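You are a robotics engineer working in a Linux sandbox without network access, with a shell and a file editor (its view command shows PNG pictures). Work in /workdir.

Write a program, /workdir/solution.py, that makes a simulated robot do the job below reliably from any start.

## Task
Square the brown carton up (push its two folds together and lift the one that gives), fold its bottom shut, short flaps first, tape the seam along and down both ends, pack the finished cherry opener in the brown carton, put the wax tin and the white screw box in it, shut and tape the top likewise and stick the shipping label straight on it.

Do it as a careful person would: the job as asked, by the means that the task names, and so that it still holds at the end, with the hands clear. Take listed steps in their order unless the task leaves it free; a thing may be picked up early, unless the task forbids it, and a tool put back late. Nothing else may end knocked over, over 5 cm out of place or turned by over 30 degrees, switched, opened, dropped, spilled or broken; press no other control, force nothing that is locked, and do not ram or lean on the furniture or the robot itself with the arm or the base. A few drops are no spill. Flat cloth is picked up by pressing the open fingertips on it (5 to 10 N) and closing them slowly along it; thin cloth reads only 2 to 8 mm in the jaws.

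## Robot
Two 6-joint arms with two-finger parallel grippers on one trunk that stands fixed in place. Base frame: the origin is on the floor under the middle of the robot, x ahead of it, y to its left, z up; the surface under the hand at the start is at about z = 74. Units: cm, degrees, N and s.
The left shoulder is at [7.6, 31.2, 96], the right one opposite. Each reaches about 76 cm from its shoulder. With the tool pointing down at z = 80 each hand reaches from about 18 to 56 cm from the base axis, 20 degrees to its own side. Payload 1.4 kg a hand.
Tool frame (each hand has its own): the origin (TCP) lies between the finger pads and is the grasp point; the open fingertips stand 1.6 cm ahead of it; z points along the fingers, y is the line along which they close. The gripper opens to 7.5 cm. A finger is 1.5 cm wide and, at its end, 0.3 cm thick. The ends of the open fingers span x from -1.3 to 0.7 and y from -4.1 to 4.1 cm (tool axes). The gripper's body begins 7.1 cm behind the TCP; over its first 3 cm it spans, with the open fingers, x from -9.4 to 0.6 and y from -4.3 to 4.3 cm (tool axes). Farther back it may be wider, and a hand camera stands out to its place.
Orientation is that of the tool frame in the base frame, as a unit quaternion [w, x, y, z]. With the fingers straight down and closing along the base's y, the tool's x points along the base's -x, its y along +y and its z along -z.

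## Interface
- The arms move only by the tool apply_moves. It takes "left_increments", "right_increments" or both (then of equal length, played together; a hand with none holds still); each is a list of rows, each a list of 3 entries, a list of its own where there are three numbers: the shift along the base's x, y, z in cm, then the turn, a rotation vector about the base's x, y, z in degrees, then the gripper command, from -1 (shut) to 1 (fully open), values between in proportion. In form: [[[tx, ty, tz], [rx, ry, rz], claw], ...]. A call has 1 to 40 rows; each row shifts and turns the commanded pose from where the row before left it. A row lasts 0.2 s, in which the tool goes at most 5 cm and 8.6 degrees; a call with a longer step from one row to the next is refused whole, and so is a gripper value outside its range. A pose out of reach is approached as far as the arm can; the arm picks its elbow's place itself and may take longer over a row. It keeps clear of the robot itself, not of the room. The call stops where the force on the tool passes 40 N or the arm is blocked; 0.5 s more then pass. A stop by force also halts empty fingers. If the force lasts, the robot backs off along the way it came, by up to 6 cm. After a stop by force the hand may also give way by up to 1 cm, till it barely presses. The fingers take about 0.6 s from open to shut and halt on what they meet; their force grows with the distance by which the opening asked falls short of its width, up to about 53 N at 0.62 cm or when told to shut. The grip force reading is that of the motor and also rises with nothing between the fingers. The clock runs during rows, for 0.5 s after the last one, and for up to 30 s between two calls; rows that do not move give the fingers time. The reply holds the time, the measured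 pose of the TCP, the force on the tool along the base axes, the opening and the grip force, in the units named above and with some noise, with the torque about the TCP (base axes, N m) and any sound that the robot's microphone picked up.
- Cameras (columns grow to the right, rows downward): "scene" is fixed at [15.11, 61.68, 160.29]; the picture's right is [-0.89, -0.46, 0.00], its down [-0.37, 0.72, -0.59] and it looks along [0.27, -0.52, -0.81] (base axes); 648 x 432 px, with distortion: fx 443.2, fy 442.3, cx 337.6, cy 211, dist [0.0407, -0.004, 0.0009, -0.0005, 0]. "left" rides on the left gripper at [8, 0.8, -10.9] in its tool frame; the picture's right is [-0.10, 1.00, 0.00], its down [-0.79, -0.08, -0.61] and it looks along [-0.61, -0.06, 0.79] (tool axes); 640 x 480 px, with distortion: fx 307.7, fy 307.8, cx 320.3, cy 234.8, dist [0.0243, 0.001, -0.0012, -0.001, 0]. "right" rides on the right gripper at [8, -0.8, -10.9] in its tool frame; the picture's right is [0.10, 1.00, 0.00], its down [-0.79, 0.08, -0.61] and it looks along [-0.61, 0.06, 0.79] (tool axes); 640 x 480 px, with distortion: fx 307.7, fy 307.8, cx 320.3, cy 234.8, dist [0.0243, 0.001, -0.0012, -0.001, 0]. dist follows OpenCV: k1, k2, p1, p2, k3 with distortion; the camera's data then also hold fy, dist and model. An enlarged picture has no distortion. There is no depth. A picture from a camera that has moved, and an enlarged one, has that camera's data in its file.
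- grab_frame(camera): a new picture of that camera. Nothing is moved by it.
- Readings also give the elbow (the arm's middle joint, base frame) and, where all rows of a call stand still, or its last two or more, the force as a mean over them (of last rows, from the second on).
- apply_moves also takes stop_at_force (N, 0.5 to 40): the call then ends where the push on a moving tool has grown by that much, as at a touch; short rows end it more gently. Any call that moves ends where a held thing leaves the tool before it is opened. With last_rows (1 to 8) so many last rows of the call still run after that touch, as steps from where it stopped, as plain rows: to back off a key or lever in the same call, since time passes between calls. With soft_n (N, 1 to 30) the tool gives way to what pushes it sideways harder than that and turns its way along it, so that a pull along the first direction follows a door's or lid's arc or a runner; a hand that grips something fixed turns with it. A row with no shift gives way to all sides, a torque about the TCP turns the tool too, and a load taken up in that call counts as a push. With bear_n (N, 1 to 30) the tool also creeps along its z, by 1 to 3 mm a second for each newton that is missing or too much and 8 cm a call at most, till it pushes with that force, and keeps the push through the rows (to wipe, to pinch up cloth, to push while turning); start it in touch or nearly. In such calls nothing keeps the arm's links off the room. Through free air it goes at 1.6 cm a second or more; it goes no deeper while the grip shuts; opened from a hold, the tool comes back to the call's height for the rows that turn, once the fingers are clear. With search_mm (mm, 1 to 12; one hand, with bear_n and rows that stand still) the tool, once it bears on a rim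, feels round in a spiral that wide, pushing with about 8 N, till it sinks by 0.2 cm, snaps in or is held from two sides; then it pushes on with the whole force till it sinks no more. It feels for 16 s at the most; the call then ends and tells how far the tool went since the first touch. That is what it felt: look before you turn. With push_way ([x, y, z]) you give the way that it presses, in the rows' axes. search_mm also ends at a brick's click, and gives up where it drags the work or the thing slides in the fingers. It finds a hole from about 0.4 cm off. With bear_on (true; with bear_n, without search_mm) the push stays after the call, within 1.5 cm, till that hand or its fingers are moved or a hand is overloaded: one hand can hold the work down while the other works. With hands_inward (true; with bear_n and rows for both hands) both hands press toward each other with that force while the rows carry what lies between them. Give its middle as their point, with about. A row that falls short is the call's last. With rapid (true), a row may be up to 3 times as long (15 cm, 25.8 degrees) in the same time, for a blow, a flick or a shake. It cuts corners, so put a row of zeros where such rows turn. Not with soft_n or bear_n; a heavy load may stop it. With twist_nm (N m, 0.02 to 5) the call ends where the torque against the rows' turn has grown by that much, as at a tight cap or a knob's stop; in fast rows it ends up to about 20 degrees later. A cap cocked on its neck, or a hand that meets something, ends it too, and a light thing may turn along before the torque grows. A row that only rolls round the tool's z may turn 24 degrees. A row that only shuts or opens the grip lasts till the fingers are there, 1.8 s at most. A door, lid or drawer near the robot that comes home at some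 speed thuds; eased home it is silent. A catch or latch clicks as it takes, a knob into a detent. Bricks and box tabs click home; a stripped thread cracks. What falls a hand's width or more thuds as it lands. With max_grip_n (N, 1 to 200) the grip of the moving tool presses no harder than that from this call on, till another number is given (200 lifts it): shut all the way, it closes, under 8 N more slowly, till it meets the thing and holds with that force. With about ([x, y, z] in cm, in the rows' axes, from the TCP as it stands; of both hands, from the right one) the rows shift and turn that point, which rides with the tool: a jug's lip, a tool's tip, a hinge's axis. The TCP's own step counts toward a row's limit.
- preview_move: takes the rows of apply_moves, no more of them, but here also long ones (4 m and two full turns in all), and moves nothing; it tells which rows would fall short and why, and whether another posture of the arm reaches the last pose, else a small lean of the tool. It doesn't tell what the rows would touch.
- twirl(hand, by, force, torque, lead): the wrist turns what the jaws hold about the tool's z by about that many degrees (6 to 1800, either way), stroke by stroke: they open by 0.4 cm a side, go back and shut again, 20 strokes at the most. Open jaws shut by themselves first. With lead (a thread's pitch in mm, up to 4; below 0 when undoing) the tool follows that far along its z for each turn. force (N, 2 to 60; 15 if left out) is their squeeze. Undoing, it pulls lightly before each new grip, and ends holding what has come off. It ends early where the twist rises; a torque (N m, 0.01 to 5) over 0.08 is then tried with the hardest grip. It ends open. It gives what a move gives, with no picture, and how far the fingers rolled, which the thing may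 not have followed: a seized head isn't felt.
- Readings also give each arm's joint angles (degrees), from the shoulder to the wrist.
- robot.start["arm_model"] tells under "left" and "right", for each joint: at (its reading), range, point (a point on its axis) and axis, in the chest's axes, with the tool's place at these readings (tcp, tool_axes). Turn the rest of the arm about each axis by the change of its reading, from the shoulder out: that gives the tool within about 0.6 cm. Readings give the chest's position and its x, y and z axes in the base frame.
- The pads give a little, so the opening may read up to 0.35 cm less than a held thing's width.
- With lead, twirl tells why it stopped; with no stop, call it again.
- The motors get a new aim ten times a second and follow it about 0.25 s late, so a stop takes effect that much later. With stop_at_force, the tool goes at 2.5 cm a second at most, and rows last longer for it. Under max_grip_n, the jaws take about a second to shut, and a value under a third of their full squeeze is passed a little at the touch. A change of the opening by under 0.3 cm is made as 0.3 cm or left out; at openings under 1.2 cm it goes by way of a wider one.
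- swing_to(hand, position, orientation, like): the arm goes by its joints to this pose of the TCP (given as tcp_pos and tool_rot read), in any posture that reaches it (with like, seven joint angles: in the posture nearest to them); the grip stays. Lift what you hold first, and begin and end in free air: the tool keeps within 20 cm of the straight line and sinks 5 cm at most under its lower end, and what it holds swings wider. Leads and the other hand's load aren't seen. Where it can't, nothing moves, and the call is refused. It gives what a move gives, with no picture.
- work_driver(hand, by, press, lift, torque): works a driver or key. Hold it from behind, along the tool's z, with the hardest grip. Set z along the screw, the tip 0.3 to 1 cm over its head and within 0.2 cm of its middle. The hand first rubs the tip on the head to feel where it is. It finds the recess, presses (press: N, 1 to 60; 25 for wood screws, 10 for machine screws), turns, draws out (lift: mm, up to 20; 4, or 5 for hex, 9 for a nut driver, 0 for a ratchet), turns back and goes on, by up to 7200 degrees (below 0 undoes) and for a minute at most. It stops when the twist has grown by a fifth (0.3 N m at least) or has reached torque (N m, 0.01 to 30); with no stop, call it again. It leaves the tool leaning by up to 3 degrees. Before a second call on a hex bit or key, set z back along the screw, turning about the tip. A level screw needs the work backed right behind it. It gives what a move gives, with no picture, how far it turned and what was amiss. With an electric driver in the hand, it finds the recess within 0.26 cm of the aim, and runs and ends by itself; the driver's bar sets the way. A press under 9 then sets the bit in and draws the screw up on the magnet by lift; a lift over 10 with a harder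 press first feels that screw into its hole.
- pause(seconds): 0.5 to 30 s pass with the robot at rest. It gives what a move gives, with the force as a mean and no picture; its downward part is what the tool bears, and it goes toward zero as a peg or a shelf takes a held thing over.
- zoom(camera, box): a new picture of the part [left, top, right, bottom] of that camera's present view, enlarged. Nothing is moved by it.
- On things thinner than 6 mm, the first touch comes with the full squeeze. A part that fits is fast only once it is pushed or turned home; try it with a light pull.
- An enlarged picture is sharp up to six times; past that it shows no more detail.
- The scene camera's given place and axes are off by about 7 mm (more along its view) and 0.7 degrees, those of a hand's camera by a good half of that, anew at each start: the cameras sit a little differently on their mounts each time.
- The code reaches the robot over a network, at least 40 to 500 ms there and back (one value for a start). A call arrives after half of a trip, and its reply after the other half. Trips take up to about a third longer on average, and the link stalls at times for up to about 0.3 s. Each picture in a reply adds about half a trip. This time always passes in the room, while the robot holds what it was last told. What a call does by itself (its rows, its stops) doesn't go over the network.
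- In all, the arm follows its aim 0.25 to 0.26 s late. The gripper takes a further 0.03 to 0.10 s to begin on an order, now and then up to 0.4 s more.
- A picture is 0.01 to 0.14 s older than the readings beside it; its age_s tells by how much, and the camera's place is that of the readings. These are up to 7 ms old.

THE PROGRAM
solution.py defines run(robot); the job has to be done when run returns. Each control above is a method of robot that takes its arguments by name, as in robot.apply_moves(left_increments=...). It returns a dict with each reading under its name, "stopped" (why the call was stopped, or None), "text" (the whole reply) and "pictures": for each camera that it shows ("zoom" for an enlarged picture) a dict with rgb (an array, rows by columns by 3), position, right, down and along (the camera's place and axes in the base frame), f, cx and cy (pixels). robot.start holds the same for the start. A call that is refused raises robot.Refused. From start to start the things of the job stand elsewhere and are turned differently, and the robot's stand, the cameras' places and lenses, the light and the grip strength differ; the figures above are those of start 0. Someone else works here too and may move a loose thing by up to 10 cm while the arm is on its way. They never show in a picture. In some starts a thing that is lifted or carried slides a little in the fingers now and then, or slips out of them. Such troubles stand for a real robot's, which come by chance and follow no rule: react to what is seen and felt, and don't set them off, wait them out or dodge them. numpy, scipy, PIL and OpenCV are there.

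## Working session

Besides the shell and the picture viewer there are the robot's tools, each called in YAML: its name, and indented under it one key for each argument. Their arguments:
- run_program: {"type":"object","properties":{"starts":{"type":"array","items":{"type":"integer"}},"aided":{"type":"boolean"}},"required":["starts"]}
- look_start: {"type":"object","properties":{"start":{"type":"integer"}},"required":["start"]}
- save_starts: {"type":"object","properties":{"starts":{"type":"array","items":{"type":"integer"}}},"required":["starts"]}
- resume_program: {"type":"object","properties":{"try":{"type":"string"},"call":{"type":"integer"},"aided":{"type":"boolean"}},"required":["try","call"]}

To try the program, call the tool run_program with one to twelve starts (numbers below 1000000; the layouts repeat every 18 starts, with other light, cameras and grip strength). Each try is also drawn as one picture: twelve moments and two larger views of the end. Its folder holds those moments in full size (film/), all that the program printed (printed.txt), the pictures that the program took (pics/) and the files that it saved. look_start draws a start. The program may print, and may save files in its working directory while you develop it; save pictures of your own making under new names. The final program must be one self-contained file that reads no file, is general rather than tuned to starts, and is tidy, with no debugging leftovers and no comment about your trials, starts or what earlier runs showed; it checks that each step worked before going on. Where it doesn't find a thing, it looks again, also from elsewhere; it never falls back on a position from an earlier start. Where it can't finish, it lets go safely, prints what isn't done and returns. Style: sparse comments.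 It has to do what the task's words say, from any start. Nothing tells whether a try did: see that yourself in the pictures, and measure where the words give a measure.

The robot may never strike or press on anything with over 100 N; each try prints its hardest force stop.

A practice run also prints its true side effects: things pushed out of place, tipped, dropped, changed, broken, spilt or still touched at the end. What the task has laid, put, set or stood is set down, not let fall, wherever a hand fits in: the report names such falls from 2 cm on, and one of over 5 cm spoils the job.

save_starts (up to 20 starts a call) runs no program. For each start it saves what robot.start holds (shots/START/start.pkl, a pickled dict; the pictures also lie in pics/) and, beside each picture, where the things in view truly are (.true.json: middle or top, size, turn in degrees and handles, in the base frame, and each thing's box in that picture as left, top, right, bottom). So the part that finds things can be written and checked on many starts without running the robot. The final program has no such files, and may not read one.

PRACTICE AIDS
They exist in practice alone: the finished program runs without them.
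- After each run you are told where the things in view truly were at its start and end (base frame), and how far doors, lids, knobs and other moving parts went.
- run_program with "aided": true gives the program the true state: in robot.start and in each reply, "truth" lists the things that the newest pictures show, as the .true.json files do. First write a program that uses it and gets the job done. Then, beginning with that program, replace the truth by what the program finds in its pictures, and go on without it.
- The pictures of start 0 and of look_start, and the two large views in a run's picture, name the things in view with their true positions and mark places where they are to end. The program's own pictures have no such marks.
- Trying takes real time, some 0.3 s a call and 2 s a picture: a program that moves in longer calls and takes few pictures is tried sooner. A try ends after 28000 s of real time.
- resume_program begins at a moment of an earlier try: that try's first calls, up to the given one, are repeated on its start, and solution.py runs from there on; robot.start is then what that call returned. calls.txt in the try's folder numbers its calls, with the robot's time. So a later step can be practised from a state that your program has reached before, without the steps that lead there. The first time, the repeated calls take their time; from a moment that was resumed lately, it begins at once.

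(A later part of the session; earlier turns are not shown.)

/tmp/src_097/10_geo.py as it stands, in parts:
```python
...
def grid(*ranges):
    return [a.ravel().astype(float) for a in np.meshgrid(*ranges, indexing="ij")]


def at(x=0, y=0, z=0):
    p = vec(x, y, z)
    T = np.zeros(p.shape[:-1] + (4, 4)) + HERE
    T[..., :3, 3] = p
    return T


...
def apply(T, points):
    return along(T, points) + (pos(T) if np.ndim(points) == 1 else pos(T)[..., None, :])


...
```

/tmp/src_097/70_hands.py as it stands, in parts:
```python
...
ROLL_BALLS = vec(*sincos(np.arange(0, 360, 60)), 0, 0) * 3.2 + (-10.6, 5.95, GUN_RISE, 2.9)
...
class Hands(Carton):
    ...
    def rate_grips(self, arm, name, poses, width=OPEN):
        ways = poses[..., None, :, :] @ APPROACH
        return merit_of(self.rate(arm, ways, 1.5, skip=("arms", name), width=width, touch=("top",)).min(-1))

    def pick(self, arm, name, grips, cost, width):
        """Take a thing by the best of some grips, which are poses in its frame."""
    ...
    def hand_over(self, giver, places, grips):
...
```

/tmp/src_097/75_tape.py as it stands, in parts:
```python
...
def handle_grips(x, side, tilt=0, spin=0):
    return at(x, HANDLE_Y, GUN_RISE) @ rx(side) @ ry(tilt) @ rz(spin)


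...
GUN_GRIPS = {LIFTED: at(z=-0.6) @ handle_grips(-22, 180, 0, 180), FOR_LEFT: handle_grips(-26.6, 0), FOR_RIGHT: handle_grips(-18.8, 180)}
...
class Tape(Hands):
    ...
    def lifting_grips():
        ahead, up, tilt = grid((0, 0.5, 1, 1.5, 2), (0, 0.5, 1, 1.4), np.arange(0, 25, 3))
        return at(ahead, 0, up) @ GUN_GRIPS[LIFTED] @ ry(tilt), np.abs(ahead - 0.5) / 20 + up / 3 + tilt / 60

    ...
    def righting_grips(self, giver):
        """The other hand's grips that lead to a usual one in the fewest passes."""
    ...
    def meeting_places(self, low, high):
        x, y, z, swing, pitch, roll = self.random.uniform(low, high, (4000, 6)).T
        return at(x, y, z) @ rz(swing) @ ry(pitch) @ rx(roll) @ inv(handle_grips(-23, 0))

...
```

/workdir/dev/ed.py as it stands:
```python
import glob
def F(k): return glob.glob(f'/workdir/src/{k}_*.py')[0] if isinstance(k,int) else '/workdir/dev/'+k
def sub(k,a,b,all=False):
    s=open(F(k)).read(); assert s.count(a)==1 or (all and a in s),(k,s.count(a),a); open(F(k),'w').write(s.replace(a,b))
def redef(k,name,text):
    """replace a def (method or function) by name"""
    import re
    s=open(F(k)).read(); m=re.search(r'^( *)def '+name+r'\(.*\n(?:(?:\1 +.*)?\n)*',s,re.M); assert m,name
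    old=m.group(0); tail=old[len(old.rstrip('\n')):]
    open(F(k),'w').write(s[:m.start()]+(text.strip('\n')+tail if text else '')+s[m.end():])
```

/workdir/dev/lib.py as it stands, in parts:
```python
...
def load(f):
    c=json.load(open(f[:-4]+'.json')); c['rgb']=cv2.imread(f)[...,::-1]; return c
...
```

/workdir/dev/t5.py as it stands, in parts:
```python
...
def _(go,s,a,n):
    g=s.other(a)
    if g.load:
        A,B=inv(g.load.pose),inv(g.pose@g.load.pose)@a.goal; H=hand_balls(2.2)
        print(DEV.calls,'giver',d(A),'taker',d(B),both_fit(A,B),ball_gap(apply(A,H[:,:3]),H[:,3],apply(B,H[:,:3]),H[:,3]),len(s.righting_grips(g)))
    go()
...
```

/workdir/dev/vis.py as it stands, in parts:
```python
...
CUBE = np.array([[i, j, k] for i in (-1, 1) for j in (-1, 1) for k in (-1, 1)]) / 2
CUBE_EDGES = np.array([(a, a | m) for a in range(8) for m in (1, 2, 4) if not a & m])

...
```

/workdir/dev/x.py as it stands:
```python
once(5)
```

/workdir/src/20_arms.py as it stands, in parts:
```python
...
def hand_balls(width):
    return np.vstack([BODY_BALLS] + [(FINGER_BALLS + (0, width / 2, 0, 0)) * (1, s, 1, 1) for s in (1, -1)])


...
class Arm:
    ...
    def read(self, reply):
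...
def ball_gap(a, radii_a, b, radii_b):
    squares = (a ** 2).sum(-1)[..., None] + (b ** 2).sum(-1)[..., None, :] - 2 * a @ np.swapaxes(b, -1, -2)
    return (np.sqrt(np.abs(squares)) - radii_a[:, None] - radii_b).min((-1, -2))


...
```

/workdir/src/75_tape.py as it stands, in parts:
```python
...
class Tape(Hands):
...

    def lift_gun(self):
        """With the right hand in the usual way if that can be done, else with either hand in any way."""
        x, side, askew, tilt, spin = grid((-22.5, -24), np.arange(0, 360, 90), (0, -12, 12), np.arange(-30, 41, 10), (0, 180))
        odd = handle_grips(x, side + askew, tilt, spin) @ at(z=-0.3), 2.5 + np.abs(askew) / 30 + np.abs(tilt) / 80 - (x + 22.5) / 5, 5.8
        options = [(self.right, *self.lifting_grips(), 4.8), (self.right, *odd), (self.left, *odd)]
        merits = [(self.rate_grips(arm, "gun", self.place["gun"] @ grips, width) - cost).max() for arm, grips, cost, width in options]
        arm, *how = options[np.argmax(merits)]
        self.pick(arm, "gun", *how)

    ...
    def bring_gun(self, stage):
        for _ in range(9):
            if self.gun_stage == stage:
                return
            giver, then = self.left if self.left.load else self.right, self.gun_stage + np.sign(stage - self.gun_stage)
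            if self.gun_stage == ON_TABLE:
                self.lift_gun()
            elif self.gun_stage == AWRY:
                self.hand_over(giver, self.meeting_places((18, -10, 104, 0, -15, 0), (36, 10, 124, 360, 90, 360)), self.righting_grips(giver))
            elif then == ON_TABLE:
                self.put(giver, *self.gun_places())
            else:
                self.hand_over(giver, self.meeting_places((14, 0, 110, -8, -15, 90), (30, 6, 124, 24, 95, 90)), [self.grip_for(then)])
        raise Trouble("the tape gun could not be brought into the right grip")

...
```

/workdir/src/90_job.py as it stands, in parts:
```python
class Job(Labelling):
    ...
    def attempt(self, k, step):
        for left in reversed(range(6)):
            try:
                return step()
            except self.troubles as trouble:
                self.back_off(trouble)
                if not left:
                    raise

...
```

View /workdir/dev/m.png

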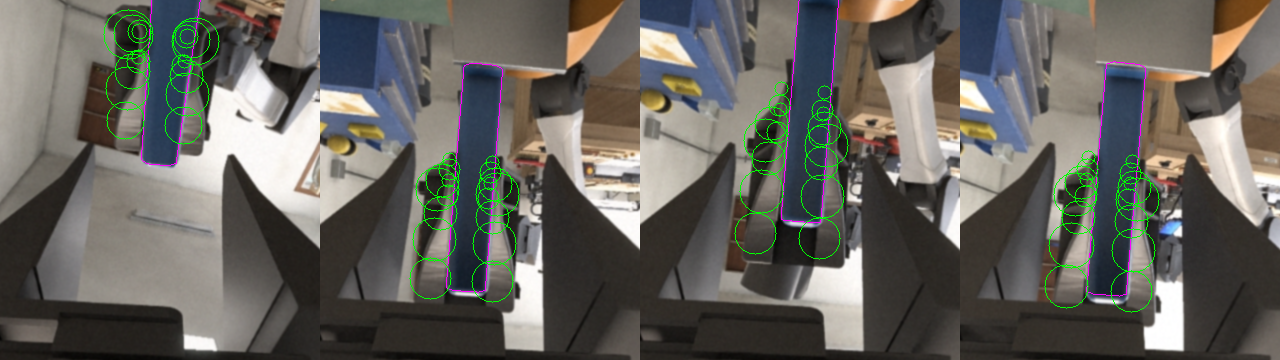

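```bash
cd /workdir && cat > /tmp/e.py <<'E'
exec(open('/workdir/dev/ed.py').read())
redef(75,'both_fit','''def room_between(a, b):
    """The gap between two hands that hold the handle by these grips and open; none if their wrists would twist too far."""
    wide, shut = hand_balls(6), hand_balls(2.2)
    gaps = [ball_gap(apply(a, one[:, :3]), one[:, 3], apply(b, other[:, :3]), other[:, 3])
            for one, other in ((wide, shut), (shut, wide), (shut, shut))]
    alike = (a * b).sum(-2)
    return np.where((alike[..., 0] > -0.85) | (alike[..., 2] < -0.4), np.min(gaps, 0), -9)


def passing_grips():
    """Grips for handing the gun over; and for each hand, how many passes lead from them to a usual one."""
    grips, hand = handle_grips(*grid((-18.8, -22.5, -26.6), np.arange(0, 360, 90), (0, 40, 90), (0, 180))), hand_balls(6)
    grips = grips[ball_gap(apply(grips, hand[:, :3]), hand[:, 3], ROLL_BALLS[:, :3], ROLL_BALLS[:, 3]) > 1]
    grips = np.array([*GUN_GRIPS.values(), *grips[(grips[:, 0, 2] < 0.9) | (grips[:, 0, 3] < -26)]])
    fits, passes = room_between(grips[:, None], grips) > 1.1, np.full((2, len(grips)), 9)
    passes[[1, 0, 1], [0, 1, 2]] = 0
    for _ in range(3):
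        passes = np.minimum(passes, np.where(fits, passes[::-1, None] + 1, 9).min(2))
    return grips, passes
''')
redef(75,'lift_gun','''    def next_grips(self, giver, grips):
        """The grips that the other hand may take the gun by, and what each costs after each of the giver's."""
        others, passes = passing_grips()
        return others, passes[int(giver is self.left)] + 6 * np.maximum(1.1 - room_between(grips[..., None, :, :], others), 0)

    def lift_gun(self):
        """With the right hand in the usual way if that can be done, else with either hand in a way that lets it pass the gun on."""
        x, side, askew, tilt, spin = grid((-21, -22.5, -24), np.arange(0, 360, 90), (0, -12, 12), np.arange(-30, 41, 10), (0, 180))
        odd, cost = handle_grips(x, side + askew, tilt, spin) @ at(z=-0.3), 2.5 + np.abs(askew) / 30 + np.abs(tilt) / 80 - (x + 22.5) / 8
        options = [(self.right, *self.lifting_grips(), 4.8)] + [(arm, odd, cost + self.next_grips(arm, odd)[1].min(1) / 2, 5.8) for arm in self.arms]
        merits = [(self.rate_grips(arm, "gun", self.place["gun"] @ grips, width) - cost).max() for arm, grips, cost, width in options]
        arm, *how = options[np.argmax(merits)]
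        self.pick(arm, "gun", *how)
''')
redef(75,'righting_grips','')
sub(75,'''                self.hand_over(giver, self.meeting_places((18, -10, 104, 0, -15, 0), (36, 10, 124, 360, 90, 360)), self.righting_grips(giver))
''','''                grips, cost = self.next_grips(giver, inv(giver.load.pose))
                self.hand_over(giver, self.meeting_places((18, -10, 104, 0, -15, 0), (36, 10, 124, 360, 90, 360)), grips[cost < cost.min() + 0.5])
''')
sub(90,'range(6)','range(8)')
E
python3 /tmp/e.py; echo 'once(11)' > dev/x.py; cat dev/t2.py; timeout 500 dev/both dev/t2.py | cut -c1-330
```

```text
exec(open('/workdir/dev/mock.py').read())
def desc(a):
    g=inv(a.load.pose); return f'{a.name[0]}({g[0,3]:.0f} z{ints(g[:3,2]*9)} x{g[0,0]:.0f})'
@wrap(Job,'meeting')
def _(go,s,*a): r=go(); s.mm=max(getattr(s,'mm',-9),r[0]); return r
@wrap(Job,'hand_over')
def _(go,s,g,*a): s.mm=-9; go(); LOG.append(f'>{s.mm:.2f} {desc(s.other(g))}')
@wrap(Job,'pick')
def _(go,s,a,*r): go(); LOG.append('pick '+desc(a))
def choose(s,arm,ways,cost=0,old=Motion.choose,**how):
    k=old(s,arm,ways,cost,**how)
    if s.best(arm,ways,cost,**how)[0]<-.2: raise Trouble('no room')
    return k
Motion.choose=choose
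N=[0]
def f(j):
    N[0]+=1; R=np.random.RandomState(N[0]+100*KS[0])
    for a in j.arms: a.base=at(-.7); a.idle=True
    j.turns=R.choice([1,-1]); j.sealed=j.turns<0; j.state[3:]=90,53,95,53,95; j.note_carton(slice(3),j.best_spot(WORK_SPOT,j.turns))
    if j.sealed:
        for n in('opener','tin','box'): del j.room[n]
    j.gun_home=j.place['gun']; j.gun_in_use=True; del j.room['gun']
    while True:
        k=R.choice([0,0,2,4,4,6]); p=vec(R.uniform(25,50),R.uniform(-40,35),R.uniform(0,360)); P=on_table(p)@at(*-GUN_MIDDLE)@GUN_LAYS[k]; E=edge_points(placed(P,KINDS['gun'].bulk))
        if j.gap(E,())>.5 and j.footing(E).min()>-LYING-2: break
    j.note('gun',P); LOG.append(f'lay{k//2} {ints(p)}:')
    j.bring_gun(FOR_LEFT); j.bring_gun(ON_TABLE); LOG.append(j.gun_astray())
WARN=0;trial(f,KS)
0 lay2 43 -40 109: pick r(-21 z-2 0 9 x1) >0.91 l(-27 z6 -7 0 x1) >-0.07 r(-22 z0 0 -9 x-1) >0.69 l(-27 z0 0 9 x1) >0.69 r(-20 z0 0 -9 x-1) False | 113s cpu5
1 lay3 31 -35 358: choose:r-1.4(gun@1) !! no room choose<pick<<lambda><_<<lambda><<lambda><_<<lambda><lift_gun<bring_gun | 0s cpu2
2 lay2 34 -33 235: pick r(-21 z-2 0 9 x1) >0.92 l(-27 z6 -7 0 x1) >-0.07 r(-22 z0 0 -9 x-1) >0.69 l(-27 z0 0 9 x1) >0.75 r(-22 z0 0 -9 x-1) False | 122s cpu5
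3 lay2 34 -34 91: pick r(-21 z0 0 9 x1) >0.87 l(-27 z9 0 0 x0) >0.67 r(-19 z0 0 -9 x1) >0.91 l(-27 z0 0 9 x1) >0.61 r(-20 z0 0 -9 x-1) False | 115s cpu6
4 lay0 46 27 345: pick l(-21 z0 0 -9 x-1) >0.88 r(-27 z6 0 7 x-1) >0.91 l(-19 z0 9 0 x-1) hand_over>r-0.9(self@0) ho-0.6 81 24 87 50 -51 -85 >-0.61 r(-22 z6 0 -7 x-1) >0.63 l(-27 z0 0 9 x1) >0.71 r(-21 z0 0 -9 x-1) False | 146s cpu6
5 lay0 50 -33 219: pick r(-21 z-2 0 -9 x1) >0.89 l(-27 z0 0 9 x1) >0.68 r(-22 z0 0 -9 x-1) False | 72s cpu5
6 lay3 43 -29 237: pick r(-21 z-4 8 -2 x1) >0.91 l(-27 z0 0 9 x1) >0.61 r(-22 z0 0 -9 x-1) False | 77s cpu3
7 lay2 49 25 191: pick l(-24 z-3 0 8 x1) >0.37 r(-20 z0 0 -9 x-1) False | 54s cpu3
8 lay0 45 -36 209: pick r(-21 z-4 0 -8 x1) >0.44 l(-27 z0 0 9 x1) >-0.04 r(-21 z-4 0 -8 x-1) False | 73s cpu4
9 lay1 46 26 177: pick l(-22 z-2 -9 0 x1) >0.84 r(-19 z6 7 0 x-1) >0.52 l(-27 z0 0 9 x1) >0.62 r(-22 z0 0 -9 x-1) False | 105s cpu5
10 lay3 29 -33 35: pick r(-21 z0 9 0 x-1) >0.83 l(-27 z6 -7 0 x1) >-0.02 r(-22 z0 0 -9 x-1) >0.69 l(-27 z0 0 9 x1) >0.76 r(-21 z0 0 -9 x-1) False | 124s cpu7
11 lay0 45 -37 138: pick r(-21 z-2 0 -9 x1) >0.89 l(-27 z0 0 9 x1) >0.68 r(-22 z0 0 -9 x-1) False | 78s cpu4
12 lay3 44 30 236: pick l(-21 z-4 8 -2 x1) >0.91 r(-27 z6 0 -7 x1) >0.07 l(-19 z0 9 0 x-1) hand_over>r-0.9(self@0) ho-0.6 81 24 87 50 -51 -85 >-0.57 r(-22 z6 0 -7 x-1) >0.63 l(-27 z0 0 9 x1) >0.76 r(-20 z0 0 -9 x-1) False | 136s cpu7
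13 lay0 44 -26 26: pick r(-22 z0 0 -9 x-1) >0.63 l(-27 z0 0 9 x1) >0.71 r(-20 z-1 0 -9 x-1) False | 69s cpu4
14 lay0 39 -38 153: pick r(-21 z0 0 -9 x1) >0.90 l(-27 z0 0 9 x1) >0.66 r(-22 z0 0 -9 x-1) False | 73s cpu4
15 lay1 46 -21 194: pick r(-21 z-2 -9 0 x1) >0.40 l(-27 z6 7 0 x1) >0.10 r(-22 z0 0 -9 x-1) >0.68 l(-27 z0 0 9 x1) >0.74 r(-22 z0 0 -9 x-1) False | 123s cpu6
16 lay3 41 17 177: pick l(-22 z-3 8 0 x1) >0.39 r(-19 z6 -7 0 x-1) >0.93 l(-27 z0 0 9 x1) >0.63 r(-22 z0 0 -9 x-1) False | 90s cpu4
17 lay1 44 -38 157: choose:r-0.0(label@1) pick r(-21 z-2 -9 0 x1) >0.73 l(-27 z9 0 0 x-0) >0.92 r(-19 z0 0 -9 x1) >0.91 l(-27 z0 0 9 x1) >0.61 r(-22 z0 0 -9 x-1) False | 114s cpu6
```

```bash
cd /workdir && wc -l src/*.py && cat dev/build.py && cat dev/x.py && ls dev
```

```text
   146 src/10_geo.py
   381 src/20_arms.py
   183 src/30_vision.py
   110 src/40_things.py
   195 src/50_eyes.py
   369 src/60_carton.py
   152 src/70_hands.py
   220 src/75_tape.py
   139 src/80_pack.py
    83 src/85_label.py
    73 src/90_job.py
  2051 total
"""build.py [final] [extra.py ...] [from=RUN:START:STEP] [stop=K] [v]"""
import sys,glob,pickle,base64,zlib,os
src=''.join(open(f).read() for f in sorted(glob.glob('/workdir/src/[0-9]*.py')))
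A=sys.argv[1:]
if 'final' not in A:
    src="import os; os.environ['OPENBLAS_NUM_THREADS']='1'; "+src+open('/workdir/dev/hooks.py').read()
    if os.path.exists('/workdir/dev/probes.py'): src+=open('/workdir/dev/probes.py').read()
    for a in A:
        if a.endswith('.py'): src+=open('/workdir/dev/'+a).read()
        if a=='v': src+='DEV.verbose=True\n'
        if a.startswith('stop='): src+=f'DEV.stop={a[5:]}\n'
        if a.startswith('from='):
            r,s,k=a[5:].split(':'); d=f'{int(r):03d}_start{s}'; st=pickle.load(open(f'/workdir/runs/{d}/step{int(k):02d}.pkl','rb'))
            src+=f'DEV.resume=pickle.loads(zlib.decompress(base64.b64decode({base64.b64encode(zlib.compress(pickle.dumps(st)))!r})))\n'; print('resume',d,'call',st[1])
compile(src,'s','exec'); open('/workdir/solution.py','w').write(src); print(len(src.splitlines()),'lines')
import subprocess
r=subprocess.run(['/workdir/dev/py','-c','''
import runpy,ast,builtins
G=runpy.run_path("/workdir/solution.py"); T=ast.parse(open("/workdir/solution.py").read())
N=list(ast.walk(T))
known=set(G)|set(dir(builtins))|{n.id for n in N if isinstance(n,ast.Name) and not isinstance(n.ctx,ast.Load)}|{n.arg for n in N if isinstance(n,ast.arg)}|{getattr(n,"name",0) for n in N}
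bad={n.id for n in N if isinstance(n,ast.Name)}-known
A={n.attr for n in N if isinstance(n,ast.Attribute) and isinstance(n.ctx,ast.Store)}|set(dir(G["Job"]))|set(dir(G["Arm"]))|set(dir(G["View"]))
bad|={n.attr for n in N if isinstance(n,ast.Attribute) and getattr(n.value,"id",0) in("self","arm")}-A
if bad: print("UNDEFINED",bad)
'''],capture_output=True,text=True); print((r.stdout+r.stderr)[-600:],end='')
once(11)
blk.py
blk2.py
blk3.py
both
build.py
c1.py
c2.py
c3.py
c4.py
cases.py
ckpt.py
coll.py
com.py
cs.py
d1.py
dbg.py
dg
dry.py
ed.py
fm.py
gunh.py
harvest.py
hooks.py
kin.py
last.sh
lay.py
lib.py
m.png
mk.py
mock.py
mont.py
mot.py
mv.py
ov.py
pr
probes.py
py
rep.py
scenes0.png
scenes1.png
t.py
t2.py
t3.py
t5.py
tipcheck.py
tips.py
truth0.json
truth1.json
truth10.json
truth11.json
truth13.json
truth15.json
truth16.json
truth2.json
truth3.json
truth4.json
truth5.json
truth7.json
tx.py
vdbg.py
vis.py
why.py
x.py
x2.py
x3.py
x4.py
```

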